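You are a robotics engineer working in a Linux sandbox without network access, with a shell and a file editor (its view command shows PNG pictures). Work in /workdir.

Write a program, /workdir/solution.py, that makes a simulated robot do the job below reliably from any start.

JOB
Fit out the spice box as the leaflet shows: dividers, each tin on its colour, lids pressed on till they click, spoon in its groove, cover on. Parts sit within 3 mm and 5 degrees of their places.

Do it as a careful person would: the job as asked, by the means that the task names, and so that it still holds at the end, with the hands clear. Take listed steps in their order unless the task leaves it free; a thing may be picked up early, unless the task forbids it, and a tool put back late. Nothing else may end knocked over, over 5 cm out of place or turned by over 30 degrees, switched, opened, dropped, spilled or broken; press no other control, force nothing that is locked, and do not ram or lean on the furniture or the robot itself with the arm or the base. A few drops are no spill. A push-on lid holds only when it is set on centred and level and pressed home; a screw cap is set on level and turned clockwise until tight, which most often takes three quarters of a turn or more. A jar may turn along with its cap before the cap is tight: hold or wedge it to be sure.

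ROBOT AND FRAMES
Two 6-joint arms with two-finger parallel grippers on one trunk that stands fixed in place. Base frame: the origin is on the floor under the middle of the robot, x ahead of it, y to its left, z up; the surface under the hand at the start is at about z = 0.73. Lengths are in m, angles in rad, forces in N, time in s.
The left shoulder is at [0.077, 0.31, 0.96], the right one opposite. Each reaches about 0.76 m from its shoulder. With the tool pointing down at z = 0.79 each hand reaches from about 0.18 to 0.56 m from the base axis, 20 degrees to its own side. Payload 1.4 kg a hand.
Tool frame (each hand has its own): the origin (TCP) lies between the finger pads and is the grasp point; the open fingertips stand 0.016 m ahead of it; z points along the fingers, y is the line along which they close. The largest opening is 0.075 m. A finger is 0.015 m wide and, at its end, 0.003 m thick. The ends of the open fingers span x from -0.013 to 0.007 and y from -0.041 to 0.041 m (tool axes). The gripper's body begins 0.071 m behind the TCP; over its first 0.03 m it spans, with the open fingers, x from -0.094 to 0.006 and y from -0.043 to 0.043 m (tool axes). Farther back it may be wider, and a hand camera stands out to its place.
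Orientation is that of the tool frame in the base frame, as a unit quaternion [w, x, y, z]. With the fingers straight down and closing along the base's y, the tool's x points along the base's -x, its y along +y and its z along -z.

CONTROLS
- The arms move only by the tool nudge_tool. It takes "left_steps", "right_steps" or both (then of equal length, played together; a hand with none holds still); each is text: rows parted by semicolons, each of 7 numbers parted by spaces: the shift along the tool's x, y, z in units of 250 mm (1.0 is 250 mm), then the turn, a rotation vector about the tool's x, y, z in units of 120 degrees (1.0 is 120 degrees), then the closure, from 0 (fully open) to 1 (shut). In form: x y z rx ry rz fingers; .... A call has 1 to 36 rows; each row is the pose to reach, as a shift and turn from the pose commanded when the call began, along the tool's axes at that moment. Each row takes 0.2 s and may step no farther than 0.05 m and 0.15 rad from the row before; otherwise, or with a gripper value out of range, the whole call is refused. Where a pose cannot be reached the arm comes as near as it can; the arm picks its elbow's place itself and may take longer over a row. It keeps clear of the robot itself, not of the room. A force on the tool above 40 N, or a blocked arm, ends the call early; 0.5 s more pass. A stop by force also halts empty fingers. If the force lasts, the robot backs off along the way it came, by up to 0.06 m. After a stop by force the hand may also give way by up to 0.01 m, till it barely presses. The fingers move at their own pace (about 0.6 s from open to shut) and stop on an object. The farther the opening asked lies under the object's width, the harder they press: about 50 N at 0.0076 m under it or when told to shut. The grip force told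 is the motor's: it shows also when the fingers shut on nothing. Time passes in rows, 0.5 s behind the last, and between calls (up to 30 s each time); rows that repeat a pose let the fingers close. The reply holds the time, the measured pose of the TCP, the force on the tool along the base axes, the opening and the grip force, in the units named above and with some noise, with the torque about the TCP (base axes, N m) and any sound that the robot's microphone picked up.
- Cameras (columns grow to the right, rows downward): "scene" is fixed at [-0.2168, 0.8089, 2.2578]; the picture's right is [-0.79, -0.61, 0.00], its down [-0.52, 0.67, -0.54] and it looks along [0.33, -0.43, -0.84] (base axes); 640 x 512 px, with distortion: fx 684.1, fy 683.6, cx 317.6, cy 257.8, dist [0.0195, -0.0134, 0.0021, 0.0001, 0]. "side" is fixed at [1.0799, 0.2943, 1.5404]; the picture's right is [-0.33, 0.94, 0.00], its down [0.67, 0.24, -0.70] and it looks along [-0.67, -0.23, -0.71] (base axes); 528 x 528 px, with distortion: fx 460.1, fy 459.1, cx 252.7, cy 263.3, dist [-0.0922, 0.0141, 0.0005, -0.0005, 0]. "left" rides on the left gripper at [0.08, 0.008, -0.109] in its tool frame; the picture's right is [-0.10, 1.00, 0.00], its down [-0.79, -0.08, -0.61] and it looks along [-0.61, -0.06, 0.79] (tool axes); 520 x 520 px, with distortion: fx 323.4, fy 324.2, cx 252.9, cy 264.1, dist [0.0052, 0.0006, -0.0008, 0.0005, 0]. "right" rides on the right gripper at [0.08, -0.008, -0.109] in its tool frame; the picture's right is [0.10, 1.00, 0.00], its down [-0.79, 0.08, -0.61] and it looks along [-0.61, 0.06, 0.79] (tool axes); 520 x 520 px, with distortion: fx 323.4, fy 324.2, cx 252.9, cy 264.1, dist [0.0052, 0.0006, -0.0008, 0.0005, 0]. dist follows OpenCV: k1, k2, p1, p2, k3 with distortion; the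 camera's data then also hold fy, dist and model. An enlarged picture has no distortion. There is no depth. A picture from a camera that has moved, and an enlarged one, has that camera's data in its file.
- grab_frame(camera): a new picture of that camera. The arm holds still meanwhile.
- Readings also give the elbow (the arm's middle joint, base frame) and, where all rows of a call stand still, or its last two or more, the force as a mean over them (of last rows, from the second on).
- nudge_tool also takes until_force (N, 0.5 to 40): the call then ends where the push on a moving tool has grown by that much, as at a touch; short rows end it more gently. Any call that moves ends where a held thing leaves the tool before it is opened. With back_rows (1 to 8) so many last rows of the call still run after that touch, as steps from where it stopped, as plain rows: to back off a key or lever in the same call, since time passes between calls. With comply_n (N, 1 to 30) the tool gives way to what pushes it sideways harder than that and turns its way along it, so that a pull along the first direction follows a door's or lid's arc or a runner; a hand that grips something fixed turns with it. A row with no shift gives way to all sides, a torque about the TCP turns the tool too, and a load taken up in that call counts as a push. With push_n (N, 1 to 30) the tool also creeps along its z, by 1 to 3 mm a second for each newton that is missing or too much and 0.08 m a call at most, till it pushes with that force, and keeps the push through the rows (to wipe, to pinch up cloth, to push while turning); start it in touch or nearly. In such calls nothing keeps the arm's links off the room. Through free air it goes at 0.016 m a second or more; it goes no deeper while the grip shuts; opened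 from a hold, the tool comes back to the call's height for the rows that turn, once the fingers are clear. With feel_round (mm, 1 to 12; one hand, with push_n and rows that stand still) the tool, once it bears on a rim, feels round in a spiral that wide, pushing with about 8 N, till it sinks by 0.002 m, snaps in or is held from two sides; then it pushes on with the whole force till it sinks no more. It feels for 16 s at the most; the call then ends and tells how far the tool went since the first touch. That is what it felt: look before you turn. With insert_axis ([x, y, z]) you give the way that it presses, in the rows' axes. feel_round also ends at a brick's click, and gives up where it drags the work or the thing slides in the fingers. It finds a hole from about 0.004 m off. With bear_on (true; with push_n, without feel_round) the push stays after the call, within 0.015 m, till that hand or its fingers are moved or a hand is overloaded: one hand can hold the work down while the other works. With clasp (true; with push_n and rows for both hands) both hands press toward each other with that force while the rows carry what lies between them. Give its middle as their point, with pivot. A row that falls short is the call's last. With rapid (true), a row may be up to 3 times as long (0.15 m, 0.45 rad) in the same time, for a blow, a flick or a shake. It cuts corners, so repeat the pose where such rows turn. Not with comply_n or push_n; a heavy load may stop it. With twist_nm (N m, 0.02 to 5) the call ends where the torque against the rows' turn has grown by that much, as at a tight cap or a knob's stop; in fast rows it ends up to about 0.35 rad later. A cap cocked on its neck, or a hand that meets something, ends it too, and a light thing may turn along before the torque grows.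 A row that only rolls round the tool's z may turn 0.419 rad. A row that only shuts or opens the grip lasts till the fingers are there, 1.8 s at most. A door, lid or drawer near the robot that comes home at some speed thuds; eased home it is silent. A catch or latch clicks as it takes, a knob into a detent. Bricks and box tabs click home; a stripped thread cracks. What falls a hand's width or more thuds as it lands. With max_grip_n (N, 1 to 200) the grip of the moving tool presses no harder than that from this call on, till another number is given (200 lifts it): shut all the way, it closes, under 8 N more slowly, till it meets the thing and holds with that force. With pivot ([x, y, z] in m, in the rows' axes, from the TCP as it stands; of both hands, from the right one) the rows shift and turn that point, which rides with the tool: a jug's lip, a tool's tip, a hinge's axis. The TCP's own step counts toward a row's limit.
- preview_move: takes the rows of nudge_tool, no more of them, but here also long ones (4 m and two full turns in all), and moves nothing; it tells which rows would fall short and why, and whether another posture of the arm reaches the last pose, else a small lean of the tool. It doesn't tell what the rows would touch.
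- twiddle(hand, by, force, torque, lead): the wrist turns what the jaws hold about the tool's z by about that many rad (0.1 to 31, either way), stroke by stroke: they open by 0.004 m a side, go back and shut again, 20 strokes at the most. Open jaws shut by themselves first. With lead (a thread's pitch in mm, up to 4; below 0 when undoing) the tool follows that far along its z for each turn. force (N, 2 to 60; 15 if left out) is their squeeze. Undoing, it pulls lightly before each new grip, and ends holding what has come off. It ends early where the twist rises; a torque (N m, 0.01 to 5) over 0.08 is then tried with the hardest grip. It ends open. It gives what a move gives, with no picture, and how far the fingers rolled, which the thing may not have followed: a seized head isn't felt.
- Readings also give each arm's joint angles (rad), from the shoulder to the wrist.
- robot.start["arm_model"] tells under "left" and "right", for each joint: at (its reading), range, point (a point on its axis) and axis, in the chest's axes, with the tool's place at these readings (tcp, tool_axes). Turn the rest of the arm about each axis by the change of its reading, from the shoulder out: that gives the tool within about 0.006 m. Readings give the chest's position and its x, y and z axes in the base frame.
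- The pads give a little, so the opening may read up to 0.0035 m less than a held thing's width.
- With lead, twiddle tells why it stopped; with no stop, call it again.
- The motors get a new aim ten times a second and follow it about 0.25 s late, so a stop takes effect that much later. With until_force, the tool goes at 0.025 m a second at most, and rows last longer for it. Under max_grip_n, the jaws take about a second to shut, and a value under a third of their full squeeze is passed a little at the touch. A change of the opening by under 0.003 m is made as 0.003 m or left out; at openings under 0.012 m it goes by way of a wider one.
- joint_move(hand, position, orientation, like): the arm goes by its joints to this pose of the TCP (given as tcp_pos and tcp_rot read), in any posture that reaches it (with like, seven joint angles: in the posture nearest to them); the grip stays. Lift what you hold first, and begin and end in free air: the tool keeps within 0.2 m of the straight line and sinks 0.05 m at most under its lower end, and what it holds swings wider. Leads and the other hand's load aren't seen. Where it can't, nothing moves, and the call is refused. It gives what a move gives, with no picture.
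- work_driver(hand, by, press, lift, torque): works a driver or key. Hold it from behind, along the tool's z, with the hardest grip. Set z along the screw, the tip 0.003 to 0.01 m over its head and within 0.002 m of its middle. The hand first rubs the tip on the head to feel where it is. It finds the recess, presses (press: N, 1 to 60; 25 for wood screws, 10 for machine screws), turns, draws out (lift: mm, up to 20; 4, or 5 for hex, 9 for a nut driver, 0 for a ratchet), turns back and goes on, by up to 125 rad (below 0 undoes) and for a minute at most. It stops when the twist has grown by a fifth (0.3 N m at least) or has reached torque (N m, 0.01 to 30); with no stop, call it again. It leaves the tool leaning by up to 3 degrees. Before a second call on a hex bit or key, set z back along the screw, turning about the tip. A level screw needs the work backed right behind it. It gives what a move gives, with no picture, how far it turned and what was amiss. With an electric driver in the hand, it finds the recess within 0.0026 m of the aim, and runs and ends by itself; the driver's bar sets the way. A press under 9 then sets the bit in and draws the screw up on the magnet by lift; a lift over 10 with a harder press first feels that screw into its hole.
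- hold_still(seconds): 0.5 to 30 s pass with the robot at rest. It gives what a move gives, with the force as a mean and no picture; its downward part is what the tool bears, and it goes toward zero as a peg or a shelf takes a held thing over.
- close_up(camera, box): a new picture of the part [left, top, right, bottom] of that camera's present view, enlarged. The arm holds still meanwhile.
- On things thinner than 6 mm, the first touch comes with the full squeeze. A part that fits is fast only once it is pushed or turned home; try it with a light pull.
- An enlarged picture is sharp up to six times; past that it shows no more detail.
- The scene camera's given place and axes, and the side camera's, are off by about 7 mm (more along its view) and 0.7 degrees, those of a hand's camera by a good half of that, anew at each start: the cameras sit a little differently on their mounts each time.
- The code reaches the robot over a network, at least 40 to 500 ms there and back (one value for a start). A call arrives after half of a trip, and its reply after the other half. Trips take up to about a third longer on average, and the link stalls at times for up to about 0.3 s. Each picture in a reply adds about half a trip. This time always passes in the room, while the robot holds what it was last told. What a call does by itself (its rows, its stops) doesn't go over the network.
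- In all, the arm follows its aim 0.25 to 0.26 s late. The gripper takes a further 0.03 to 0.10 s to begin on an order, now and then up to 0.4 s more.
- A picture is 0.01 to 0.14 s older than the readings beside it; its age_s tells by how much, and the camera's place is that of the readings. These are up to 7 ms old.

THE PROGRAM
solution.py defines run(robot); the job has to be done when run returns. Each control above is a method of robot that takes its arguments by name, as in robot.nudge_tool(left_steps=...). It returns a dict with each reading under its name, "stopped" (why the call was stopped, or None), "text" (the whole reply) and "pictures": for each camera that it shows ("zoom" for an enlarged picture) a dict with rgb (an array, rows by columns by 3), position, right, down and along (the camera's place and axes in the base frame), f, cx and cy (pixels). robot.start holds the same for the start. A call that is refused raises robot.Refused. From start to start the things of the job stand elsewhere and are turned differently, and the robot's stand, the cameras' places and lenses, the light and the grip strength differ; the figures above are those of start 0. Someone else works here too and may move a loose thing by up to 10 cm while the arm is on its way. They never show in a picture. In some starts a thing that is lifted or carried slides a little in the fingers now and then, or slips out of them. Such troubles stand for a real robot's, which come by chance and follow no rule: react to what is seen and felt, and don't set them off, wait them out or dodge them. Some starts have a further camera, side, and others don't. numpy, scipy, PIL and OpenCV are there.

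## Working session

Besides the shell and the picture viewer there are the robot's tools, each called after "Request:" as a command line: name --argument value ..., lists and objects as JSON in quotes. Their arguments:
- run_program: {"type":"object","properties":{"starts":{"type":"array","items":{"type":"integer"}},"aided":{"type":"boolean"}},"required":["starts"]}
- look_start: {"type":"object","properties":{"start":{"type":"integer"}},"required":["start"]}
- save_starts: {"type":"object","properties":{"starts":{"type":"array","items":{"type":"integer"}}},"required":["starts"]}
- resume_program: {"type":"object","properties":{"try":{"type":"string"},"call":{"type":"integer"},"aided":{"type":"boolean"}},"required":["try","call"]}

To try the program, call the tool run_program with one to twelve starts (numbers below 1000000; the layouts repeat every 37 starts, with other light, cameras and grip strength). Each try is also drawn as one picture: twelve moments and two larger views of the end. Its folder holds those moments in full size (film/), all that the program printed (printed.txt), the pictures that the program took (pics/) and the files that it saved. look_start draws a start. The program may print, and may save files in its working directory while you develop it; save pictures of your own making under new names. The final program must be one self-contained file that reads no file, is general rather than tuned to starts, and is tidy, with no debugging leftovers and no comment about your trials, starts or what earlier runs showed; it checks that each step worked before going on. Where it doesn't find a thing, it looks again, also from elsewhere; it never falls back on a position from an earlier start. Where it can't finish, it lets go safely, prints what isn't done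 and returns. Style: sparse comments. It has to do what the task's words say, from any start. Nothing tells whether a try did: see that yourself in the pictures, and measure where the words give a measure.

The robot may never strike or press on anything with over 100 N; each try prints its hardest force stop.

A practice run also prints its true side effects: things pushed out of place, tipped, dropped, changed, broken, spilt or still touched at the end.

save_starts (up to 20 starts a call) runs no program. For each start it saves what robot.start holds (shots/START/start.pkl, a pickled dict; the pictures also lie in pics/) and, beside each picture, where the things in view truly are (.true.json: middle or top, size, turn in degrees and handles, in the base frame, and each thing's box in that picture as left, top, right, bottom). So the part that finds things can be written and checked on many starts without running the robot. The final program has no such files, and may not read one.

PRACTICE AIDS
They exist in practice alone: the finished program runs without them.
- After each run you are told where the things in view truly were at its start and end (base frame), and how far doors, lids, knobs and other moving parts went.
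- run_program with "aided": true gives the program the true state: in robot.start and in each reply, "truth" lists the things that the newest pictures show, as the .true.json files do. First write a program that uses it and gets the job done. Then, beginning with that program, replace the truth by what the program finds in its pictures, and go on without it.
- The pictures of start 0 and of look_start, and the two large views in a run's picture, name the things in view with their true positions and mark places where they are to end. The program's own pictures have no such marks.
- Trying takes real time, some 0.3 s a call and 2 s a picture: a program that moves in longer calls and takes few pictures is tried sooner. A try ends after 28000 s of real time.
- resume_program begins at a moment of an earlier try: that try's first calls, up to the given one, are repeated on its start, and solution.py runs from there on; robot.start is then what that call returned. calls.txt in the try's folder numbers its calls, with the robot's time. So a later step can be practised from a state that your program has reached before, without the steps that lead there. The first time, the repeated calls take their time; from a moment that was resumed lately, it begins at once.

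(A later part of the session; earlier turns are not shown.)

Request:
run_program --starts '[11,13,23,20,34,5,9,27]' --aided true

```text
start 11: the program ran to its end; ended at 2553 s after 1172 calls; force stops 1, the hardest at 44 N; side effects: none; picture: runs/043_start11/film.png
truly, at the start (base frame, m): spice box middle [0.548, 0.066, 0.749], turned -88.0 degrees; long divider middle [0.426, 0.273, 0.749], turned -100.0 degrees; short divider middle [0.393, 0.279, 0.749], turned -100.0 degrees; short divider middle [0.359, 0.284, 0.749], turned -100.0 degrees; cardamom tin middle [0.379, -0.163, 0.751], turned -88.0 degrees; ginger tin middle [0.464, -0.117, 0.751], turned 121.0 degrees; cinnamon tin middle [0.452, -0.208, 0.751], turned 39.0 degrees; cloves tin middle [0.445, -0.368, 0.751], turned -91.0 degrees; pepper tin middle [0.366, -0.066, 0.751], turned 1.0 degrees; fennel tin middle [0.54, -0.263, 0.751], turned -162.0 degrees; steel spice spoon middle [0.406, 0.073, 0.744], turned -76.0 degrees; spice box cover middle [0.573, 0.328, 0.768], turned -82.0 degrees; tin lid middle [0.545, -0.08, 0.742], turned -85.0 degrees; tin lid middle [0.785, -0.177, 0.742], turned -77.0 degrees; tin lid middle [0.528, -0.362, 0.742], turned -124.0 degrees; tin lid middle [0.775, -0.274, 0.742], turned 114.0 degrees
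truly, at the end (base frame, m): spice box middle [0.521, 0.08, 0.749], turned -83.0 degrees; long divider middle [0.539, 0.082, 0.753], turned 97.0 degrees; short divider middle [0.543, 0.053, 0.753], turned -173.0 degrees; short divider middle [0.536, 0.112, 0.753], turned -173.0 degrees; cardamom tin middle [0.562, 0.145, 0.761], turned -49.0 degrees; ginger tin middle [0.569, 0.083, 0.761], turned 148.0 degrees; cinnamon tin middle [0.577, 0.027, 0.761], turned 71.0 degrees; pepper tin middle [0.508, 0.079, 0.761], turned 22.0 degrees; fennel tin middle [0.517, 0.017, 0.761], turned -108.0 degrees; spice box cover middle [0.521, 0.079, 0.798], turned -83.0 degrees; tin lid middle [0.503, 0.137, 0.787], turned -48.0 degrees; tin lid middle [0.577, 0.027, 0.787], turned 1.0 degrees; tin lid middle [0.517, 0.017, 0.787], turned -73.0 degrees; tin lid middle [0.569, 0.083, 0.787], turned -167.0 degrees; tin lid middle [0.508, 0.079, 0.787], turned -169.0 degrees; tin lid middle [0.562, 0.145, 0.787], turned -42.0 degrees
S@41 d0@87 d1@116 d2@154 t3@194 t4@239 t3@272 t4@289 t5@347 t6@412 t7@442 t8@479 t6@517 t3@547 l9@601 l10@657 l11@703 l12@755 l13@944 l14@1087 s15@1143 c16@1170 left: []

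start 13: the program ran to its end; ended at 1669 s after 897 calls; force stops 0; side effects: none; picture: runs/043_start13/film.png
truly, at the start (base frame, m): spice box middle [0.491, 0.13, 0.749], turned 160.0 degrees; long divider middle [0.373, 0.416, 0.749], turned -79.0 degrees; short divider middle [0.34, 0.409, 0.749], turned -79.0 degrees; short divider middle [0.307, 0.402, 0.749], turned -79.0 degrees; cardamom tin middle [0.626, -0.052, 0.751], turned 149.0 degrees; ginger tin middle [0.322, 0.032, 0.751], turned -10.0 degrees; cinnamon tin middle [0.42, -0.123, 0.751], turned 116.0 degrees; cloves tin middle [0.466, -0.28, 0.751], turned 3.0 degrees; pepper tin middle [0.329, -0.061, 0.751], turned -143.0 degrees; fennel tin middle [0.421, -0.036, 0.751], turned -45.0 degrees; steel spice spoon middle [0.322, 0.247, 0.739], turned 110.0 degrees; spice box cover middle [0.527, 0.379, 0.768], turned 0.0 degrees; tin lid middle [0.512, -0.036, 0.742], turned 2.0 degrees; tin lid middle [0.661, -0.288, 0.742], turned -150.0 degrees; tin lid middle [0.479, -0.203, 0.742], turned -96.0 degrees; tin lid middle [0.761, -0.068, 0.742], turned 150.0 degrees
truly, at the end (base frame, m): spice box middle [0.492, 0.131, 0.749], turned 160.0 degrees; long divider middle [0.486, 0.114, 0.753], turned 160.0 degrees; short divider middle [0.458, 0.124, 0.753], turned 70.0 degrees; short divider middle [0.513, 0.103, 0.753], turned -110.0 degrees; cardamom tin middle [0.531, 0.064, 0.761], turned 159.0 degrees; ginger tin middle [0.475, 0.085, 0.761], turned -88.0 degrees; cinnamon tin middle [0.418, 0.106, 0.761], turned 96.0 degrees; cloves tin middle [0.551, 0.122, 0.761], turned 89.0 degrees; pepper tin middle [0.495, 0.142, 0.761], turned -41.0 degrees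; fennel tin middle [0.441, 0.16, 0.761], turned -64.0 degrees; steel spice spoon middle [0.322, 0.247, 0.739], turned 110.0 degrees; spice box cover middle [0.527, 0.379, 0.768], turned 0.0 degrees; tin lid middle [0.495, 0.142, 0.787], turned 11.0 degrees; tin lid middle [0.551, 0.122, 0.787], turned -80.0 degrees; tin lid middle [0.418, 0.106, 0.787], turned -71.0 degrees; tin lid middle [0.761, -0.068, 0.742], turned 150.0 degrees
S@41 d0@72 d1@203 d2@233 t3@262 t4@288 t5@328 t6@376 t7@410 t8@458 l9@514 t8@530 l10@606 l11@651 t6@689 l11@720 l11@813 l12@842 l13@895 STOPPED the lid of the green tin could not be put in its place
left: ['lid of the green tin', 'spoon', 'cover']

start 23: the program ran to its end; ended at 2256 s after 1274 calls; force stops 0; side effects: none; picture: runs/043_start23/film.png
truly, at the start (base frame, m): spice box middle [0.498, 0.08, 0.749], turned 88.0 degrees; long divider middle [0.434, 0.36, 0.749], turned -88.0 degrees; short divider middle [0.4, 0.359, 0.749], turned -88.0 degrees; short divider middle [0.366, 0.357, 0.749], turned -88.0 degrees; cardamom tin middle [0.351, -0.349, 0.751], turned -56.0 degrees; ginger tin middle [0.439, -0.205, 0.751], turned -7.0 degrees; cinnamon tin middle [0.368, -0.236, 0.751], turned 7.0 degrees; cloves tin middle [0.524, -0.265, 0.751], turned 50.0 degrees; pepper tin middle [0.493, -0.341, 0.751], turned 10.0 degrees; fennel tin middle [0.438, -0.083, 0.751], turned -87.0 degrees; steel spice spoon middle [0.362, -0.061, 0.733], turned -84.0 degrees; spice box cover middle [0.565, 0.368, 0.768], turned 89.0 degrees; tin lid middle [0.571, -0.071, 0.742], turned 18.0 degrees; tin lid middle [0.658, 0.043, 0.742], turned 86.0 degrees; tin lid middle [0.791, -0.277, 0.742], turned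 33.0 degrees; tin lid middle [0.669, -0.027, 0.742], turned 91.0 degrees
truly, at the end (base frame, m): spice box middle [0.498, 0.08, 0.749], turned 88.0 degrees; long divider middle [0.48, 0.081, 0.753], turned 88.0 degrees; short divider middle [0.481, 0.111, 0.753], turned 178.0 degrees; short divider middle [0.479, 0.05, 0.753], turned 178.0 degrees; cardamom tin middle [0.448, 0.021, 0.761], turned 5.0 degrees; ginger tin middle [0.45, 0.081, 0.761], turned 18.0 degrees; cinnamon tin middle [0.451, 0.141, 0.761], turned 35.0 degrees; cloves tin middle [0.508, 0.021, 0.761], turned 93.0 degrees; pepper tin middle [0.509, 0.079, 0.761], turned 50.0 degrees; fennel tin middle [0.51, 0.139, 0.761], turned -89.0 degrees; spice box cover middle [0.499, 0.079, 0.798], turned 88.0 degrees; tin lid middle [0.45, 0.081, 0.787], turned 31.0 degrees; tin lid middle [0.451, 0.141, 0.787], turned 126.0 degrees; tin lid middle [0.508, 0.021, 0.787], turned 92.0 degrees; tin lid middle [0.51, 0.139, 0.787], turned 178.0 degrees; tin lid middle [0.448, 0.021, 0.787], turned -168.0 degrees
S@41 d0@71 d1@101 d2@133 t3@226 t4@328 t5@366 t6@393 t7@433 t8@493 l10@530 l9@569 l11@686 l12@748 l13@865 l11@999 l14@1018 s15@1074 c16@1272 left: []

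start 20: the program ran to its end; ended at 1551 s after 952 calls; force stops 0; side effects: none; picture: runs/043_start20/film.png
truly, at the start (base frame, m): spice box middle [0.506, 0.155, 0.749], turned -91.0 degrees; long divider middle [0.391, 0.382, 0.749], turned -93.0 degrees; short divider middle [0.357, 0.384, 0.749], turned -93.0 degrees; short divider middle [0.323, 0.385, 0.749], turned -93.0 degrees; cardamom tin middle [0.318, -0.088, 0.751], turned -104.0 degrees; ginger tin middle [0.317, -0.001, 0.751], turned -17.0 degrees; cinnamon tin middle [0.452, -0.295, 0.751], turned -97.0 degrees; cloves tin middle [0.433, -0.007, 0.751], turned 99.0 degrees; pepper tin middle [0.335, -0.19, 0.751], turned 141.0 degrees; fennel tin middle [0.582, -0.208, 0.751], turned -174.0 degrees; steel spice spoon middle [0.279, 0.247, 0.739], turned 26.0 degrees; spice box cover middle [0.532, 0.443, 0.768], turned -97.0 degrees; tin lid middle [0.462, -0.217, 0.742], turned -44.0 degrees; tin lid middle [0.712, -0.168, 0.742], turned 162.0 degrees; tin lid middle [0.437, -0.084, 0.742], turned -93.0 degrees; tin lid middle [0.532, -0.022, 0.742], turned 114.0 degrees
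truly, at the end (base frame, m): spice box middle [0.506, 0.155, 0.749], turned -91.0 degrees; long divider middle [0.524, 0.155, 0.753], turned -91.0 degrees; short divider middle [0.524, 0.125, 0.753], turned 179.0 degrees; short divider middle [0.524, 0.185, 0.753], turned 179.0 degrees; cardamom tin middle [0.553, 0.213, 0.761], turned -90.0 degrees; ginger tin middle [0.553, 0.153, 0.761], turned 16.0 degrees; cinnamon tin middle [0.552, 0.095, 0.761], turned -37.0 degrees; cloves tin middle [0.495, 0.214, 0.761], turned 98.0 degrees; pepper tin middle [0.493, 0.155, 0.761], turned -155.0 degrees; fennel tin middle [0.494, 0.095, 0.761], turned -143.0 degrees; steel spice spoon middle [0.444, 0.158, 0.763], turned -91.0 degrees; spice box cover middle [0.505, 0.156, 0.798], turned 89.0 degrees; tin lid middle [0.553, 0.153, 0.787], turned 16.0 degrees; tin lid middle [0.552, 0.095, 0.787], turned -139.0 degrees; tin lid middle [0.495, 0.214, 0.787], turned -64.0 degrees; tin lid middle [0.493, 0.155, 0.787], turned 128.0 degrees
S@41 d0@68 d1@99 d2@134 t3@175 t4@200 t5@230 t6@256 t7@295 t8@321 t7@372 t4@397 l9@448 t5@462 t6@479 l10@520 l11@574 l12@636 l13@696 l14@763 s15@927 c16@950 left: []

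start 34: the program ran to its end; ended at 1910 s after 959 calls; force stops 0; side effects: none; picture: runs/043_start34/film.png
truly, at the start (base frame, m): spice box middle [0.477, 0.09, 0.749], turned -90.0 degrees; long divider middle [0.398, 0.344, 0.749], turned -77.0 degrees; short divider middle [0.365, 0.336, 0.749], turned -77.0 degrees; short divider middle [0.332, 0.328, 0.749], turned -77.0 degrees; cardamom tin middle [0.441, -0.392, 0.751], turned -137.0 degrees; ginger tin middle [0.402, -0.114, 0.751], turned 28.0 degrees; cinnamon tin middle [0.331, -0.364, 0.751], turned -6.0 degrees; cloves tin middle [0.553, -0.41, 0.751], turned 116.0 degrees; pepper tin middle [0.32, -0.064, 0.751], turned 142.0 degrees; fennel tin middle [0.488, -0.117, 0.751], turned -33.0 degrees; steel spice spoon middle [0.317, 0.02, 0.737], turned 8.0 degrees; spice box cover middle [0.53, 0.368, 0.768], turned -89.0 degrees; tin lid middle [0.402, -0.205, 0.742], turned 75.0 degrees; tin lid middle [0.469, -0.302, 0.742], turned -142.0 degrees; tin lid middle [0.599, -0.246, 0.742], turned -5.0 degrees; tin lid middle [0.618, 0.028, 0.742], turned 0.0 degrees
truly, at the end (base frame, m): spice box middle [0.477, 0.09, 0.749], turned -90.0 degrees; long divider middle [0.495, 0.09, 0.753], turned -90.0 degrees; short divider middle [0.495, 0.06, 0.753], turned 0.0 degrees; short divider middle [0.495, 0.119, 0.753], turned 0.0 degrees; cardamom tin middle [0.526, 0.149, 0.761], turned -109.0 degrees; ginger tin middle [0.524, 0.09, 0.761], turned 43.0 degrees; cinnamon tin middle [0.526, 0.03, 0.761], turned 54.0 degrees; cloves tin middle [0.464, 0.151, 0.761], turned -108.0 degrees; pepper tin middle [0.464, 0.092, 0.761], turned 171.0 degrees; fennel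 tin middle [0.463, 0.03, 0.761], turned -21.0 degrees; steel spice spoon middle [0.416, 0.09, 0.763], turned -90.0 degrees; spice box cover middle [0.476, 0.091, 0.798], turned -90.0 degrees; tin lid middle [0.463, 0.03, 0.787], turned 104.0 degrees; tin lid middle [0.464, 0.092, 0.787], turned -97.0 degrees; tin lid middle [0.464, 0.151, 0.787], turned 114.0 degrees; tin lid middle [0.524, 0.09, 0.787], turned 31.0 degrees
S@41 d0@68 d1@97 d2@123 t3@153 t4@184 t3@209 t5@263 t6@288 t7@316 t8@365 l9@462 l10@493 l9@512 l11@571 t8@613 l12@675 l11@701 l12@724 l13@783 l14@842 s15@904 c16@957 left: []

start 5: the program ran to its end; ended at 1800 s after 860 calls; force stops 0; side effects: none; picture: runs/043_start5/film.png
truly, at the start (base frame, m): spice box middle [0.473, 0.16, 0.749], turned -96.0 degrees; long divider middle [0.325, 0.288, 0.749], turned -73.0 degrees; short divider middle [0.292, 0.279, 0.749], turned -73.0 degrees; short divider middle [0.26, 0.269, 0.749], turned -73.0 degrees; cardamom tin middle [0.275, -0.311, 0.751], turned -150.0 degrees; ginger tin middle [0.256, -0.001, 0.751], turned 146.0 degrees; cinnamon tin middle [0.381, -0.163, 0.751], turned 91.0 degrees; cloves tin middle [0.398, -0.277, 0.751], turned 118.0 degrees; pepper tin middle [0.274, -0.174, 0.751], turned -116.0 degrees; fennel tin middle [0.347, -0.014, 0.751], turned -60.0 degrees; steel spice spoon middle [0.309, 0.104, 0.733], turned 60.0 degrees; spice box cover middle [0.478, 0.406, 0.768], turned -95.0 degrees; tin lid middle [0.454, -0.123, 0.742], turned -155.0 degrees; tin lid middle [0.659, -0.147, 0.742], turned -122.0 degrees; tin lid middle [0.45, -0.024, 0.742], turned -48.0 degrees; tin lid middle [0.546, -0.015, 0.742], turned 87.0 degrees
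truly, at the end (base frame, m): spice box middle [0.473, 0.16, 0.749], turned -96.0 degrees; long divider middle [0.491, 0.158, 0.753], turned -96.0 degrees; short divider middle [0.488, 0.128, 0.753], turned -6.0 degrees; short divider middle [0.494, 0.188, 0.753], turned -6.0 degrees; cardamom tin middle [0.528, 0.213, 0.761], turned 10.0 degrees; ginger tin middle [0.521, 0.156, 0.761], turned -159.0 degrees; cinnamon tin middle [0.515, 0.095, 0.761], turned 84.0 degrees; cloves tin middle [0.467, 0.222, 0.761], turned 156.0 degrees; pepper tin middle [0.462, 0.162, 0.761], turned -107.0 degrees; fennel tin middle [0.455, 0.103, 0.761], turned -68.0 degrees; steel spice spoon middle [0.414, 0.168, 0.763], turned -97.0 degrees; spice box cover middle [0.472, 0.161, 0.798], turned -96.0 degrees; tin lid middle [0.528, 0.213, 0.787], turned -117.0 degrees; tin lid middle [0.462, 0.162, 0.787], turned -68.0 degrees; tin lid middle [0.467, 0.222, 0.787], turned -10.0 degrees; tin lid middle [0.521, 0.156, 0.787], turned -129.0 degrees
S@41 d0@71 d1@102 d2@138 t3@172 t4@197 t5@234 t4@262 t6@288 t7@326 t8@370 l10@411 l9@461 l11@526 l12@606 t7@623 l12@655 l13@708 l14@766 s15@817 c16@858 left: []

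start 9: the program ran to its end; ended at 3281 s after 1466 calls; force stops 1, the hardest at 40 N; side effects: none; picture: runs/043_start9/film.png
truly, at the start (base frame, m): spice box middle [0.485, 0.14, 0.749], turned -93.0 degrees; long divider middle [0.4, 0.407, 0.749], turned -98.0 degrees; short divider middle [0.366, 0.411, 0.749], turned -98.0 degrees; short divider middle [0.332, 0.416, 0.749], turned -98.0 degrees; cardamom tin middle [0.612, -0.316, 0.751], turned -9.0 degrees; ginger tin middle [0.316, -0.022, 0.751], turned -56.0 degrees; cinnamon tin middle [0.597, -0.032, 0.751], turned 133.0 degrees; cloves tin middle [0.509, -0.027, 0.751], turned -59.0 degrees; pepper tin middle [0.371, -0.154, 0.751], turned -114.0 degrees; fennel tin middle [0.399, -0.039, 0.751], turned -77.0 degrees; steel spice spoon middle [0.312, 0.27, 0.733], turned -47.0 degrees; spice box cover middle [0.53, 0.42, 0.768], turned -91.0 degrees; tin lid middle [0.687, -0.221, 0.742], turned 71.0 degrees; tin lid middle [0.657, -0.143, 0.742], turned -90.0 degrees; tin lid middle [0.489, -0.239, 0.742], turned -65.0 degrees; tin lid middle [0.387, -0.241, 0.742], turned 72.0 degrees
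truly, at the end (base frame, m): spice box middle [0.519, 0.131, 0.749], turned -93.0 degrees; long divider middle [0.536, 0.13, 0.753], turned 87.0 degrees; short divider middle [0.535, 0.1, 0.753], turned 177.0 degrees; short divider middle [0.538, 0.159, 0.753], turned 177.0 degrees; cardamom tin middle [0.565, 0.192, 0.761], turned 130.0 degrees; cinnamon tin middle [0.56, 0.073, 0.761], turned 141.0 degrees; cloves tin middle [0.508, 0.19, 0.761], turned -73.0 degrees; pepper tin middle [0.504, 0.132, 0.761], turned -56.0 degrees; steel spice spoon middle [0.458, 0.136, 0.763], turned -93.0 degrees; spice box cover middle [0.518, 0.132, 0.798], turned -93.0 degrees; tin lid middle [0.562, 0.129, 0.787], turned 146.0 degrees; tin lid middle [0.565, 0.192, 0.787], turned -129.0 degrees; tin lid middle [0.56, 0.073, 0.787], turned -28.0 degrees; tin lid middle [0.503, 0.076, 0.787], turned 100.0 degrees; tin lid middle [0.504, 0.132, 0.787], turned -31.0 degrees; tin lid middle [0.508, 0.19, 0.787], turned -116.0 degrees
S@41 d0@75 d1@101 d2@130 t3@174 t4@206 t5@254 t4@298 t6@328 t7@364 t8@407 t7@456 l9@498 l10@554 l10@693 l11@779 l12@896 l13@960 l14@1008 s15@1036 c16@1464 left: []

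start 27: the program ran to its end; ended at 2357 s after 1189 calls; force stops 0; side effects: none; picture: runs/043_start27/film.png
truly, at the start (base frame, m): spice box middle [0.477, 0.14, 0.749], turned -90.0 degrees; long divider middle [0.372, 0.391, 0.749], turned -78.0 degrees; short divider middle [0.339, 0.384, 0.749], turned -78.0 degrees; short divider middle [0.306, 0.378, 0.749], turned -78.0 degrees; cardamom tin middle [0.485, -0.155, 0.751], turned 144.0 degrees; ginger tin middle [0.605, 0.064, 0.751], turned -177.0 degrees; cinnamon tin middle [0.505, -0.316, 0.751], turned 173.0 degrees; cloves tin middle [0.575, -0.334, 0.751], turned -11.0 degrees; pepper tin middle [0.424, -0.033, 0.751], turned 91.0 degrees; fennel tin middle [0.398, -0.235, 0.751], turned 58.0 degrees; steel spice spoon middle [0.291, 0.246, 0.733], turned 66.0 degrees; spice box cover middle [0.522, 0.409, 0.768], turned -88.0 degrees; tin lid middle [0.501, -0.075, 0.742], turned -79.0 degrees; tin lid middle [0.328, 0.026, 0.742], turned -113.0 degrees; tin lid middle [0.589, -0.05, 0.742], turned 128.0 degrees; tin lid middle [0.705, -0.105, 0.742], turned 125.0 degrees
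truly, at the end (base frame, m): spice box middle [0.477, 0.14, 0.749], turned -90.0 degrees; long divider middle [0.494, 0.14, 0.753], turned 90.0 degrees; short divider middle [0.495, 0.111, 0.753], turned -180.0 degrees; short divider middle [0.495, 0.17, 0.753], turned -180.0 degrees; cardamom tin middle [0.525, 0.201, 0.761], turned -80.0 degrees; ginger tin middle [0.523, 0.141, 0.761], turned -158.0 degrees; cinnamon tin middle [0.526, 0.079, 0.761], turned -126.0 degrees; cloves tin middle [0.464, 0.2, 0.761], turned 36.0 degrees; pepper tin middle [0.462, 0.14, 0.761], turned 122.0 degrees; fennel tin middle [0.463, 0.079, 0.761], turned 93.0 degrees; spice box cover middle [0.476, 0.141, 0.798], turned -90.0 degrees; tin lid middle [0.523, 0.141, 0.787], turned -46.0 degrees; tin lid middle [0.464, 0.2, 0.787], turned -82.0 degrees; tin lid middle [0.462, 0.14, 0.787], turned 173.0 degrees; tin lid middle [0.526, 0.079, 0.787], turned -114.0 degrees; tin lid middle [0.525, 0.201, 0.787], turned -117.0 degrees
S@41 d0@68 d1@103 d2@132 t3@219 t4@250 t5@327 t6@363 t7@390 t8@437 t5@466 l9@519 t4@604 t5@625 l10@685 t7@759 l11@790 l12@900 l12@1013 l13@1029 l14@1098 l11@1122 s15@1160 c16@1187 left: []
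```

```bash
cd /workdir && for s in 11 13 23 20 34 5 9 27; do echo "== $s"; grep -E "TROUBLE|SHORT| find" runs/043_start$s/notes.txt | cut -c1-110 | tr '\n' ';' | cut -c1-1800; echo; done
```

```text
== 11
 find box 0 2 0.66 c 60;SHORT t: 1687.7;TROUBLE stopped in row 2 (right hand): the force on the tool passed its limit at 44 N (the readings are from a; find lid of the yellow tin 0 2 0.86 c 837; find lid of the yellow tin 0 1 0.90 c 876; find lid of the red tin 0 2 0.80 c 983;

== 13
TROUBLE the short divider does not go into its slots c 127;TROUBLE the short divider does not go into its slots c 176;TROUBLE the lid of the green tin is out of reach c 895;TROUBLE the lid of the green tin is out of reach c 895;TROUBLE the lid of the green tin is out of reach c 895;TROUBLE the lid of the green tin is out of reach c 895;TROUBLE the lid of the green tin is out of reach c 895;TROUBLE the lid of the green tin is out of reach c 895;TROUBLE the lid of the green tin is out of reach c 895;TROUBLE the lid of the green tin is out of reach c 895;TROUBLE the lid of the green tin is out of reach c 895;TROUBLE the lid of the green tin is out of reach c 895;TROUBLE the lid of the green tin is out of reach c 895;TROUBLE the lid of the green tin is out of reach c 895;TROUBLE the lid of the green tin is out of reach c 895;TROUBLE the lid of the green tin is out of reach c 895;

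== 23
TROUBLE the lid of the red tin is out of reach c 569;TROUBLE the lid of the blue tin is not where it was c 584; find lid of the blue tin 0 2 0.39 c 589;TROUBLE the lid of the blue tin is not where it was c 591; find lid of the blue tin 0 2 0.41 c 596;TROUBLE the lid of the blue tin is not where it was c 598; find lid of the blue tin 0 2 0.36 c 603;TROUBLE the fingers do not get to the lid of the blue tin c 613;TROUBLE the lid of the blue tin is not where it was c 616; find lid of the blue tin 0 2 0.39 c 621;TROUBLE the lid of the blue tin is not where it was c 623; find lid of the blue tin 0 2 0.36 c 628;TROUBLE the lid of the blue tin is not where it was c 630; find lid of the blue tin 0 2 0.39 c 635; find lid of the purple tin 0 2 0.83 c 807; find lid of the red tin 0 2 0.79 c 905;TROUBLE the cover does not go on c 1211;

== 20
TROUBLE the spoon does not go down onto its seat c 794;TROUBLE the spoon does not go down onto its seat c 828;

== 34
SHORT t: 825.1;TROUBLE the box is not where it was c 414;SHORT t: 829.0; find box 0 2 0.52 c 421;TROUBLE a finger stands on something beside the spoon c 851;TROUBLE a finger stands on something beside the spoon c 860;TROUBLE a finger stands on something beside the spoon c 869;

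== 5
TROUBLE the red tin is not where it was c 141; find red tin 0 2 0.53 c 146;TROUBLE the fingers do not get to the lid of the yellow tin c 537;TROUBLE the spoon is not where it was c 779; find spoon 0 2 0.91 c 784;SHORT t: 1722.4;TROUBLE the left hand has lost its hold c 826; find cover 0 2 0.85 c 833;

== 9
TROUBLE the cover does not go on c 1103;TROUBLE the cover does not go on c 1164;TROUBLE the cover does not go on c 1227;TROUBLE the cover does not go on c 1297;SHORT t: 2947.9;SHORT t: 2951.1;SHORT t: 2954.5;SHORT t: 2958.1;SHORT t: 2960.8;SHORT t: 2964.3;TROUBLE the cover is not where it was c 1344;SHORT t: 2974.8;TROUBLE the cover is not where it was c 1350;SHORT t: 2998.2;SHORT t: 3001.4;TROUBLE the cover is not where it was c 1360; find cover 0 2 0.81 c 1366;SHORT t: 3157.3;TROUBLE stopped in row 10 (left hand): the force on the tool passed its limit at 40 N (the readings are from a;SHORT t: 3159.3;TROUBLE the box is not where it was c 1420; find box 0 2 0.22 c 1425;TROUBLE the cover is not where it was c 1429;SHORT t: 3198.7;SHORT t: 3202.5;

== 27
TROUBLE the lid of the red tin is not where it was c 1045; find lid of the red tin 0 2 0.96 c 1050;
```

```bash
cd /workdir && for s in 11 13 23; do echo "== $s"; grep -E "spoon .*(rake|relay)| draw |peek" -A0 runs/043_start$s/notes.txt | grep -v "^--" | cut -c1-170; done
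```

```text
== 11
 draw box left cost -1.67 r 0.560 [-45.4  20.9  -0. ]
spoon left relay cost 0.52 lean 25 bend 1.49 1.06 t 1614.0 call 755
spoon right rake cost 4.77 lean 40 bend 2.16 0.00 t 1657.8 call 770
spoon right relay cost 0.59 lean 5 bend 1.25 1.31 t 1694.0 call 783
spoon right rake cost 4.76 lean 40 bend 2.18 0.00 t 1735.9 call 799
 draw lid of the yellow tin right cost 0.28 r 0.719 [-71.8 -89.7   0. ]
  peek down 0.80 lid in spoon frame [ 15.1 -16.9  -9.2] moved 1.1 2.2 1.2 -0.0 -0.1 -0.0 c 821
  peek end 0.71 lid in spoon frame [ 17.3 -14.7  -8.6] moved -69.5 -85.9 1.3 0.1 0.1 0.0 c 827
spoon right rake cost 1.38 lean 40 bend 2.16 0.00 t 1821.9 call 837
 draw lid of the yellow tin right cost -3.49 r 0.647 [-105.2  -46.1    0. ]
  peek down 0.80 lid in spoon frame [ 12.4 -16.1  -9.3] moved -0.4 2.5 0.7 -0.0 -0.1 -0.0 c 862
  peek end 0.78 lid in spoon frame [ 12.4 -14.8  -8.9] moved -105.0 -43.9 1.2 0.1 0.0 0.0 c 868
spoon right rake cost 7.77 lean 46 bend 2.23 0.00 t 2059.6 call 944
 draw lid of the red tin right cost 0.72 r 0.737 [-59.6 -98.2   0. ]
  peek down 0.85 lid in spoon frame [ 19.1 -17.3  -8. ] moved 5.1 1.4 -0.4 -0.0 -0.0 0.0 c 967
  peek end 0.80 lid in spoon frame [ 24.8 -15.   -2.5] moved -50.6 -95.1 1.2 0.0 0.1 0.0 c 973
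spoon right relay cost 0.04 lean 5 bend 1.30 1.32 t 2358.4 call 1087
== 13
== 23
spoon right relay cost 0.17 lean 0 bend 1.41 1.54 t 1272.7 call 748
spoon right rake cost 7.40 lean 46 bend 1.39 0.00 t 1316.1 call 767
 draw lid of the purple tin right cost -0.09 r 0.730 [-84.4 -77.9   0. ]
  peek down 0.73 lid in spoon frame [ 22.2 -17.9  -1.7] moved 4.5 -0.8 1.8 -0.0 -0.1 -0.0 c 791
  peek end 0.83 lid in spoon frame [ 40.7 -12.4  -2.3] moved -60.5 -75.9 2.6 0.0 0.1 0.0 c 797
spoon right rake cost 4.86 lean 40 bend 2.27 0.00 t 1499.8 call 865
 draw lid of the red tin right cost 0.10 r 0.688 [  19.3 -113.2    0. ]
  peek down 0.80 lid in spoon frame [ 13.8 -16.3 -10.8] moved -0.7 0.8 -0.1 0.0 -0.0 -0.0 c 889
  peek end 0.51 lid in spoon frame [22.1 -8.9 -7.2] moved 17.5 -103.2 0.2 -0.0 0.0 -0.0 c 895
spoon right relay cost 0.13 lean 0 bend 1.22 1.54 t 1748.8 call 1018
```

```bash
cd /workdir && sed -n '/^cover/,$p' runs/043_start9/notes.txt | cut -c1-130 | head -64
```

```text
cover left final cost 0.37 lean 0 bend 0.96 1.16 t 2184.9 call 1036
 seen 0.93/300 -0.5 0.9 -0.2 -0.1 -0.2 -0.0 z 0.2 c 1038
 seen 0.93/247 1.4 0.2 0.3 -0.1 -0.0 0.1 z 0.5 c 1040
 down 2.0 [-0.6, -1.0, 2.3]
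 trim 2 0.6 0.8 1.1 0.1
 grip 0.0229 56.8
  obs -4.0 4.4 61.9 0.3 0.3 -1.0 | 0.79/286 -5.1 2.6 2.4 -0.2 0.4 -0.4 | F -0.4 c 1047
  box  0.51/799 0.0 -0.2 0.1 -0.1 0.1 0.1 0.43/306 -0.0 0.4 -0.3 -0.0 0.1 -0.0
  obs -2.3 -1.0 39.9 3.7 -3.4 -0.3 | 0.84/368 0.5 2.3 -2.4 0.3 -0.1 -0.1 | F -2.0 c 1049
  obs -1.8 -7.4 30.9 3.0 -3.7 0.2 | 0.82/407 -0.3 -2.9 2.9 -0.5 0.2 0.1 | F -3.1 c 1051
  obs -4.8 -3.4 10.3 2.5 -1.6 0.3 | 0.81/425 -2.1 -1.3 0.9 -0.8 2.1 0.1 | F 3.9 c 1053
  obs -2.6 -0.7 7.1 2.5 0.4 0.6 | 0.80/422 -4.1 -0.8 -0.5 0.1 2.9 0.2 | F -0.3 c 1055
  obs -2.2 0.6 3.1 -0.6 0.5 0.2 | 0.78/416 -0.9 0.9 0.7 0.6 -0.4 -0.1 | F 2.2 c 1057
  obs -2.2 0.5 2.5 -0.2 0.5 0.2 | 0.78/416 0.6 1.4 0.6 0.4 -0.4 -0.2 | F 6.2 c 1059
  obs 2.7 7.8 20.4 1.3 -0.6 -0.2 | 0.82/447 1.4 1.8 -2.6 0.4 -0.3 0.0 | F -6.0 c 1061
  obs 3.7 -2.2 40.2 3.1 2.5 -0.0 | 0.76/375 -1.4 -0.5 0.9 -0.3 -0.2 -0.2 | F -1.2 c 1063
  obs 3.7 -0.4 22.2 3.8 2.9 -0.1 | 0.79/430 0.0 0.0 -0.5 0.1 0.1 -0.0 | F -2.6 c 1065
  obs 4.0 -2.7 11.6 3.4 2.9 0.1 | 0.80/431 -0.1 -0.2 0.2 -0.0 -0.1 0.0 | F 3.7 c 1067
  obs -0.8 -2.5 10.0 2.1 2.9 0.9 | 0.79/423 2.6 -2.4 -0.0 -0.4 0.2 0.5 | F -1.6 c 1069
  obs -3.4 1.4 4.3 -0.7 -0.1 -0.3 | 0.80/421 0.5 0.4 0.6 -0.2 0.0 -0.1 | F 0.6 c 1071
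  obs -3.5 1.3 3.2 -0.1 0.3 -0.3 | 0.81/430 -2.5 0.9 0.3 0.1 0.7 -0.3 | F -1.1 c 1073
  obs -2.7 4.1 23.9 0.8 0.2 -0.3 | 0.82/445 0.2 1.0 -1.2 0.3 0.1 -0.0 | F -5.9 c 1075
  obs -4.9 -7.2 47.5 2.8 -3.0 0.0 | 0.85/335 0.8 -1.8 2.1 -0.4 0.1 0.1 | F -3.6 c 1077
  obs -3.0 -0.4 24.8 3.7 -3.6 0.1 | 0.81/425 -0.4 0.6 -0.6 0.1 -0.2 -0.0 | F -1.1 c 1079
  obs -7.0 -3.9 10.7 2.7 -1.8 0.0 | 0.81/425 -3.4 -0.3 1.1 -0.6 1.6 -0.1 | F 1.4 c 1081
  obs -5.9 -3.1 10.5 1.7 -1.1 0.1 | 0.81/431 -2.5 -1.2 -0.1 -0.3 0.5 -0.2 | F 3.4 c 1083
  obs -5.6 -2.9 10.6 -0.2 0.6 0.2 | 0.81/431 2.0 1.6 1.4 1.7 -2.3 -0.1 | F 15.9 c 1085
  obs -5.6 -2.9 10.6 -0.2 0.6 0.2 | 0.81/432 3.0 1.7 0.1 1.3 -2.0 0.3 | F 16.5 c 1087
  obs 5.5 7.0 19.5 1.5 -1.6 -0.1 | 0.81/439 1.4 1.7 -3.9 -0.1 0.4 -0.2 | F -5.3 c 1089
  obs 5.7 -4.0 40.3 3.1 2.5 0.2 | 0.78/344 -0.2 -0.3 0.3 -0.2 -0.4 -0.0 | F -0.7 c 1091
  obs 4.5 -1.6 26.3 3.7 2.8 0.2 | 0.80/430 0.5 -0.9 0.4 -0.1 0.1 0.0 | F -2.6 c 1093
  obs 3.6 -3.7 11.1 2.9 2.9 0.3 | 0.78/417 1.3 -1.3 0.3 -0.7 0.0 0.2 | F 2.3 c 1095
  obs -0.9 -2.6 10.5 1.5 2.1 0.2 | 0.77/411 1.0 -1.8 0.7 -0.7 -0.1 0.2 | F 2.6 c 1097
  obs -3.8 1.5 2.7 -0.3 0.5 -0.3 | 0.81/429 -0.5 0.8 -0.2 0.5 1.2 -0.2 | F 3.4 c 1099
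  obs -3.7 1.4 2.6 -0.2 0.5 -0.3 | 0.82/430 -1.6 0.3 0.7 -0.1 0.9 -0.3 | F 3.2 c 1101
  obs -4.1 4.6 22.6 0.4 0.2 -0.3 | 0.81/438 -0.8 1.0 -2.3 0.1 0.2 -0.1 | F -6.5 c 1103
TROUBLE the cover does not go on c 1103
  obs -1.5 1.7 66.1 -0.1 0.1 0.2 | 0.83/279 -2.7 0.5 2.5 -0.2 0.0 -0.2 | F -1.6 c 1108
  box  0.55/856 -0.5 0.2 -0.4 0.0 -0.0 -0.0 0.43/332 0.2 0.2 -0.1 0.0 0.1 -0.0
  obs -1.6 -6.7 41.2 3.2 -3.2 0.1 | 0.85/354 1.6 -1.5 0.1 -0.1 0.0 0.2 | F -1.6 c 1110
  obs -0.7 0.3 24.5 3.7 -3.9 0.1 | 0.82/428 0.7 0.1 -0.7 -0.0 -0.1 0.1 | F -2.2 c 1112
  obs -6.8 -4.9 10.7 2.4 -1.8 0.1 | 0.81/425 -2.2 -0.9 -0.0 -0.7 1.7 -0.2 | F 2.7 c 1114
  obs -4.3 0.5 9.0 2.2 -0.8 0.5 | 0.80/421 -3.9 -0.4 -0.1 -0.4 1.5 -0.0 | F -1.6 c 1116
  obs -2.2 1.6 3.6 -0.6 0.5 -0.2 | 0.78/415 -0.2 0.4 0.1 0.1 -0.5 -0.3 | F 1.3 c 1118
  obs -2.3 1.7 3.0 -0.1 0.5 -0.2 | 0.78/413 0.6 0.5 0.5 0.1 0.1 -0.0 | F 3.9 c 1120
  obs 0.2 4.9 25.6 0.7 -0.0 -0.3 | 0.82/444 0.6 1.0 -1.5 0.2 -0.2 -0.0 | F -5.8 c 1122
  obs 3.3 -5.2 44.3 2.9 2.8 0.2 | 0.77/327 0.2 -0.9 1.0 -0.2 -0.2 -0.1 | F -0.8 c 1124
  obs 3.2 -0.8 25.5 3.5 3.1 0.1 | 0.80/428 0.7 -0.3 0.1 0.0 0.1 0.1 | F -2.5 c 1126
  obs 3.1 -1.8 11.5 3.0 2.9 0.3 | 0.77/407 1.1 -0.4 0.7 -0.5 -0.2 0.2 | F 2.8 c 1128
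  obs -2.3 -1.8 9.8 1.8 2.8 0.9 | 0.77/409 0.5 -2.1 -0.3 -0.5 0.4 0.3 | F 2.6 c 1130
  obs -4.3 1.7 3.0 -0.3 0.5 -0.3 | 0.82/434 -0.5 0.8 -0.2 0.6 1.0 0.0 | F 0.8 c 1132
  obs -4.3 1.7 3.0 -0.1 0.5 -0.3 | 0.82/432 -1.4 1.1 0.6 0.2 0.6 -0.1 | F 1.4 c 1134
  obs -3.4 4.6 23.0 0.6 0.1 -0.2 | 0.82/436 0.3 1.1 -2.0 0.1 -0.1 -0.0 | F -5.1 c 1136
  obs -8.6 -5.9 44.9 2.9 -2.8 -0.0 | 0.87/350 -0.8 -1.5 2.0 -0.3 0.2 0.1 | F -3.5 c 1138
  obs -5.6 -2.2 22.6 3.3 -3.3 -0.0 | 0.81/424 -2.3 0.4 -0.3 -0.1 -0.1 -0.4 | F -4.8 c 1140
  obs -3.3 -0.7 11.2 3.4 -1.1 0.3 | 0.81/424 -1.8 0.3 0.4 -0.1 1.8 0.0 | F 1.0 c 1142
  obs -2.9 1.1 6.7 2.3 0.5 0.1 | 0.78/411 -3.4 -1.1 -0.9 -0.2 2.0 0.1 | F -2.0 c 1144
  obs -6.6 2.7 5.2 0.1 0.9 -0.5 | 0.66/352 -2.6 1.8 2.0 1.1 -1.7 -0.3 | F -1.9 c 1146
  obs -2.3 1.3 2.9 -0.2 0.6 -0.3 | 0.78/419 5.9 0.3 -1.3 0.3 -2.1 -0.1 | F 6.4 c 1148
  obs 10.0 6.7 22.8 0.9 -1.8 -0.1 | 0.84/447 1.8 0.2 -0.8 0.2 -0.3 0.1 | F -6.3 c 1150
  obs 8.8 -2.9 42.5 3.0 2.6 0.2 | 0.77/326 0.9 0.1 -0.1 -0.2 -0.3 -0.0 | F -3.5 c 1152
  obs 5.3 -2.5 26.1 3.6 3.2 0.0 | 0.80/426 2.0 -0.8 -0.0 0.1 0.2 0.3 | F -3.6 c 1154
  obs 3.0 -0.7 11.0 2.6 2.9 0.1 | 0.77/409 0.2 -0.6 0.7 -1.0 -0.1 -0.0 | F 2.3 c 1156
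  obs -3.8 1.0 9.2 2.1 2.1 -0.1 | 0.80/423 0.6 -2.0 -0.4 -0.5 -0.4 0.1 | F -1.0 c 1158
```

```bash
cd /workdir && for s in 11 20 34 5 27; do echo "== $s"; sed -n '/^cover/,$p' runs/043_start$s/notes.txt | grep -E "^cover|obs|TROU" | sed 's/|[^|]*| F/F/' | cut -c1-100; done
```

```text
== 11
cover left final cost 1.15 lean 20 bend 0.97 0.97 t 2482.4 call 1143
  obs -5.5 0.9 57.9 -0.4 0.3 -0.8 F -1.6 c 1154
  obs -2.2 6.8 38.3 -3.3 3.5 0.3 F -3.3 c 1156
  obs 0.4 -0.6 24.1 -4.1 4.1 0.3 F -2.2 c 1158
  obs 3.8 4.4 9.4 -2.6 3.2 0.3 F -2.4 c 1160
  obs 2.2 0.7 7.1 -2.3 2.0 0.4 F -4.4 c 1162
  obs -0.9 0.2 0.6 0.8 -0.5 -0.2 F -2.0 c 1164
  obs -0.6 0.9 0.3 -0.1 0.1 0.2 F 2.1 c 1166
  obs -0.4 1.0 -0.7 -0.1 -0.5 0.2 F -1.9 c 1169
== 20
cover left final cost 0.62 lean 5 bend 0.86 0.94 t 1496.8 call 927
  obs 5.9 3.0 57.5 1.3 -0.9 -0.3 F -1.6 c 936
  obs -1.3 -4.2 41.7 3.1 -3.4 -0.2 F -3.4 c 938
  obs -0.8 -1.2 25.3 3.6 -3.9 -0.1 F -2.2 c 940
  obs -5.8 -2.5 9.9 3.0 -1.9 -0.0 F 0.1 c 942
  obs -1.3 1.3 9.4 2.5 -1.8 0.0 F -2.3 c 944
  obs -0.5 1.3 1.9 0.2 0.5 0.0 F -0.2 c 946
  obs -0.5 1.3 1.9 0.2 0.5 0.0 F -2.6 c 949
== 34
cover left final cost 0.54 lean 10 bend 0.88 0.90 t 1780.5 call 904
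  obs 1.5 -0.9 59.6 -0.5 -0.3 -0.8 F -0.3 c 913
  obs 2.1 7.9 42.2 -3.0 3.0 0.3 F -3.7 c 915
  obs 3.4 1.9 21.6 -3.6 3.4 0.1 F -4.8 c 917
  obs 4.1 3.0 11.9 -1.6 2.8 -0.2 F -2.1 c 919
  obs 7.2 4.6 9.3 -3.0 2.8 -0.1 F -0.8 c 921
  obs 6.6 3.7 8.5 -1.5 0.9 0.4 F 4.1 c 923
  obs -0.3 -1.0 2.2 0.8 -0.4 -0.2 F -0.5 c 925
  obs -0.2 -1.0 3.4 0.2 -0.3 -0.2 F -0.8 c 927
  obs -2.6 -4.5 26.3 -0.6 0.1 -0.1 F -5.1 c 929
  obs -4.2 6.5 46.1 -2.6 -3.1 0.3 F -4.1 c 931
  obs -4.5 -1.6 19.7 -3.9 -3.3 0.2 F -4.5 c 933
  obs -2.3 4.7 13.8 -3.0 -3.4 0.1 F -3.2 c 935
  obs 1.9 -1.0 7.9 -2.2 -2.3 -0.2 F -3.7 c 937
  obs 2.0 -0.9 3.4 0.9 0.5 -0.2 F -0.7 c 939
  obs 2.0 -1.0 2.8 0.4 0.4 -0.2 F -0.7 c 941
  obs 3.0 -3.0 28.0 -0.2 0.2 -0.2 F -4.5 c 943
  obs 4.8 0.9 42.3 -3.8 3.1 0.1 F -4.0 c 945
  obs 4.5 1.8 26.0 -4.0 3.4 0.1 F -2.2 c 947
  obs 6.1 6.6 11.6 -2.2 2.6 -0.0 F -4.4 c 949
  obs 0.2 0.8 10.4 -1.5 1.9 -0.2 F -3.1 c 951
  obs 0.2 -0.9 1.4 0.1 -0.8 -0.2 F -4.5 c 953
  obs 0.2 -0.8 0.4 -0.1 -0.4 -0.2 F -2.5 c 956
== 5
cover left final cost 0.20 lean 0 bend 1.01 1.07 t 1704.6 call 817
TROUBLE the left hand has lost its hold c 826
cover left final cost 0.23 lean 5 bend 0.95 0.99 t 1735.5 call 833
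  obs 0.8 -3.3 58.8 0.2 0.1 -0.7 F -2.0 c 844
  obs -2.9 -7.8 41.4 2.7 -3.2 -0.2 F -3.1 c 846
  obs -2.6 3.1 21.6 4.0 -3.7 0.0 F -3.0 c 848
  obs -4.8 -6.0 13.3 3.0 -3.5 0.0 F -4.0 c 850
  obs 2.5 -0.2 8.6 2.2 -3.0 0.0 F -2.5 c 852
  obs 2.0 0.2 1.4 -0.6 0.2 -0.2 F -3.9 c 854
  obs 2.0 -0.0 -0.5 -0.1 0.1 -0.2 F -2.5 c 857
== 27
cover left final cost 0.27 lean 5 bend 0.80 1.04 t 2288.3 call 1160
  obs 2.3 0.6 62.0 0.5 -0.2 -0.8 F -0.9 c 1173
  obs -2.2 -4.6 42.0 2.9 -3.2 0.1 F -0.8 c 1175
  obs 0.2 0.2 24.4 3.7 -3.9 0.1 F -3.7 c 1177
  obs -3.6 -3.1 10.8 3.2 -3.7 0.1 F -2.1 c 1179
  obs -1.7 -0.5 6.1 0.3 -3.5 0.5 F -5.2 c 1181
  obs 3.3 -0.6 0.5 -0.0 0.0 0.2 F -2.2 c 1183
  obs 3.2 -0.6 -0.7 0.4 0.1 0.2 F -2.3 c 1186
```

```bash
cd /workdir && awk '/c 1297/{p=1} p' runs/043_start9/notes.txt | sed 's/|[^|]*| F/F/' | cut -c1-130 | head -90; grep -n "2947.9" -A3 runs/043_start9/calls.txt | cut -c1-250
```

```text
  obs 3.0 -5.2 25.0 -0.8 -0.1 -0.3 F -5.4 c 1297
TROUBLE the cover does not go on c 1297
  obs 3.1 4.5 61.2 0.7 -0.3 0.2 F -3.8 c 1302
  box  0.49/765 -0.2 -0.0 -0.1 -0.1 0.1 0.1 0.41/306 0.1 0.1 0.2 0.0 -0.0 0.0
  obs 1.7 5.7 38.6 -3.0 2.9 -0.1 F -4.8 c 1304
  obs 3.6 1.5 24.6 -3.7 3.1 -0.2 F -3.2 c 1306
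  obs 4.4 3.5 12.4 -2.4 2.8 -0.1 F 1.1 c 1308
  obs 2.0 -0.2 8.1 0.4 1.9 -0.2 F -5.5 c 1310
  obs 1.9 -1.6 3.1 0.2 -0.6 -0.2 F -2.1 c 1312
  obs 2.1 0.2 4.0 0.4 -0.7 -0.1 F -2.8 c 1314
  obs -0.7 0.5 30.7 0.4 -0.2 -0.2 F -5.1 c 1316
  obs 1.0 22.7 35.3 0.8 -3.9 -0.1 F -6.6 c 1318
  obs -6.6 -0.2 28.8 -3.7 -3.1 -0.1 F -3.5 c 1320
  obs -5.3 4.7 10.8 -2.7 -3.3 -0.1 F -4.6 c 1322
  obs 2.8 -0.8 10.1 -0.9 -3.0 -0.3 F -3.1 c 1324
  obs 3.8 -1.5 6.5 1.2 0.0 -0.2 F -2.8 c 1326
  obs 3.7 -1.6 2.9 0.2 -0.5 -0.2 F 1.3 c 1328
  obs 3.6 -1.6 33.1 0.4 -0.5 -0.2 F -3.6 c 1330
SHORT t: 2947.9
  obs 5.3 9.6 35.6 1.3 0.2 -0.4 F -5.1 c 1332
SHORT t: 2951.1
  obs 3.2 -1.3 27.8 -0.9 1.1 -0.5 F -3.9 c 1334
SHORT t: 2954.5
  obs 2.6 -1.7 24.6 -1.0 1.8 -0.4 F -5.8 c 1336
SHORT t: 2958.1
  obs 2.3 -2.1 11.4 1.4 2.0 0.1 F -2.8 c 1338
SHORT t: 2960.8
  obs 3.9 0.9 12.6 0.3 2.1 -0.4 F -1.9 c 1340
SHORT t: 2964.3
  obs 1.9 -1.5 8.2 1.8 1.2 -0.0 F 0.0 c 1342
  obs 8.9 -21.3 10.4 -1.7 -0.9 1.0 F -2.4 c 1344
TROUBLE the cover is not where it was c 1344
SHORT t: 2974.8
  obs -0.1 -29.9 58.5 1.8 -0.9 -0.1 F -4.7 c 1350
TROUBLE the cover is not where it was c 1350
SHORT t: 2998.2
SHORT t: 3001.4
cover left final cost 0.40 lean 0 bend 0.85 1.16 t 3002.6 call 1356
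 seen 0.42/128 -2.0 -1.3 0.6 0.0 0.1 0.1 z 0.6 c 1358
 seen 0.39/107 -2.8 -0.3 -0.6 0.0 -0.0 0.3 z 0.0 c 1360
TROUBLE the cover is not where it was c 1360
 find cover 0 2 0.81 c 1366
cover left final cost 0.40 lean 10 bend 0.85 1.08 t 3032.2 call 1366
 seen 0.96/344 -1.4 -0.3 -0.1 0.2 -0.2 -0.2 z 0.3 c 1368
 seen 0.90/276 2.0 0.6 -0.1 0.0 0.0 0.2 z 0.2 c 1370
 down 0.6 [-0.8, 0.4, 1.9]
 trim 1 -1.2 0.2 0.3 -0.0
 grip 0.0229 57.2
  obs 11.7 -1.8 65.2 -0.1 -1.0 -1.3 F -2.7 c 1377
  box  0.43/671 -10.9 -1.2 -3.1 -0.4 0.5 1.1 0.43/299 -0.5 0.5 -0.2 -0.0 -0.0 -0.1
  obs 2.9 5.3 41.2 -3.1 3.0 0.0 F -4.1 c 1379
  obs 3.8 0.5 22.4 -3.6 3.4 -0.1 F -4.3 c 1381
  obs 4.8 3.5 12.8 -2.4 2.9 -0.1 F 1.8 c 1383
  obs 4.2 1.5 10.1 -2.4 1.3 0.5 F -2.0 c 1385
  obs 2.0 -1.6 3.0 0.2 -0.6 -0.4 F -3.2 c 1387
  obs 2.1 -1.4 3.6 0.0 -0.8 -0.4 F -2.8 c 1389
  obs -2.8 -4.0 26.0 -0.8 0.1 -0.2 F -5.3 c 1391
  obs -4.5 6.7 45.6 -2.8 -3.0 -0.0 F -4.0 c 1393
  obs -4.3 0.8 25.5 -3.6 -3.2 0.1 F -4.0 c 1395
  obs -3.0 1.8 12.2 -3.3 -3.1 -0.1 F 2.1 c 1397
  obs 1.4 -0.8 7.1 0.4 -2.8 -0.1 F 1.7 c 1399
  obs 4.3 -1.2 3.8 0.2 -0.1 -0.4 F 5.0 c 1401
  obs 4.4 -1.1 2.7 0.2 -0.6 -0.4 F 3.2 c 1403
  obs 3.9 -4.2 23.5 -0.5 -0.3 -0.3 F -5.1 c 1405
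  obs 6.9 2.1 41.6 -3.2 3.0 -0.2 F -2.0 c 1407
  obs 7.5 5.1 27.5 -2.9 3.0 -0.0 F -3.2 c 1409
  obs 7.5 -4.0 12.2 -1.5 2.6 -0.0 F 0.0 c 1411
  obs 6.8 -2.7 7.2 -1.1 0.0 -0.3 F 2.0 c 1413
  obs 6.6 -2.6 7.0 -1.1 -0.0 -0.3 F 1.9 c 1415
SHORT t: 3157.3
TROUBLE stopped in row 10 (left hand): the force on the tool passed its limit at 40 N (the readings are from after the stop); the 
SHORT t: 3159.3
 0.18/275 11.4 7.7 1.1 -0.3 -0.2 0.2
TROUBLE the box is not where it was c 1420
 find box 0 2 0.22 c 1425
  obs -7.8 -38.0 56.8 0.4 0.5 0.4 F -3.4 c 1429
TROUBLE the cover is not where it was c 1429
SHORT t: 3198.7
SHORT t: 3202.5
cover left final cost 0.61 lean 0 bend 0.79 0.95 t 3203.7 call 1435
 seen 0.91/345 -13.0 2.6 0.4 -0.1 -0.1 0.5 z 0.4 c 1437
 seen 0.89/241 -0.6 -0.5 -0.6 -0.0 0.0 -0.1 z -0.3 c 1439
 down 1.9 [-1.4, -0.6, 2.4]
 trim 4 -0.8 0.3 -0.9 -0.1
 grip 0.0229 57.2
  obs 0.7 11.8 57.3 0.3 -0.6 -0.3 F -2.0 c 1448
  box  0.39/582 1.5 0.4 0.2 -0.1 -0.1 -0.0 0.40/257 -0.1 0.1 0.0 -0.0 0.0 -0.0
  obs -0.9 -5.9 41.0 2.9 -3.5 0.0 F -3.8 c 1450
  obs -1.9 0.2 19.6 3.9 -4.0 -0.0 F -2.2 c 1452
  obs -3.5 -2.1 12.9 3.5 -3.4 0.2 F -1.4 c 1454
1331:1331 2947.9 s nudge_tool
1332-1332 2948.4 s close_up
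1333-1333 2951.1 s nudge_tool
1334-1334 2951.6 s close_up
```

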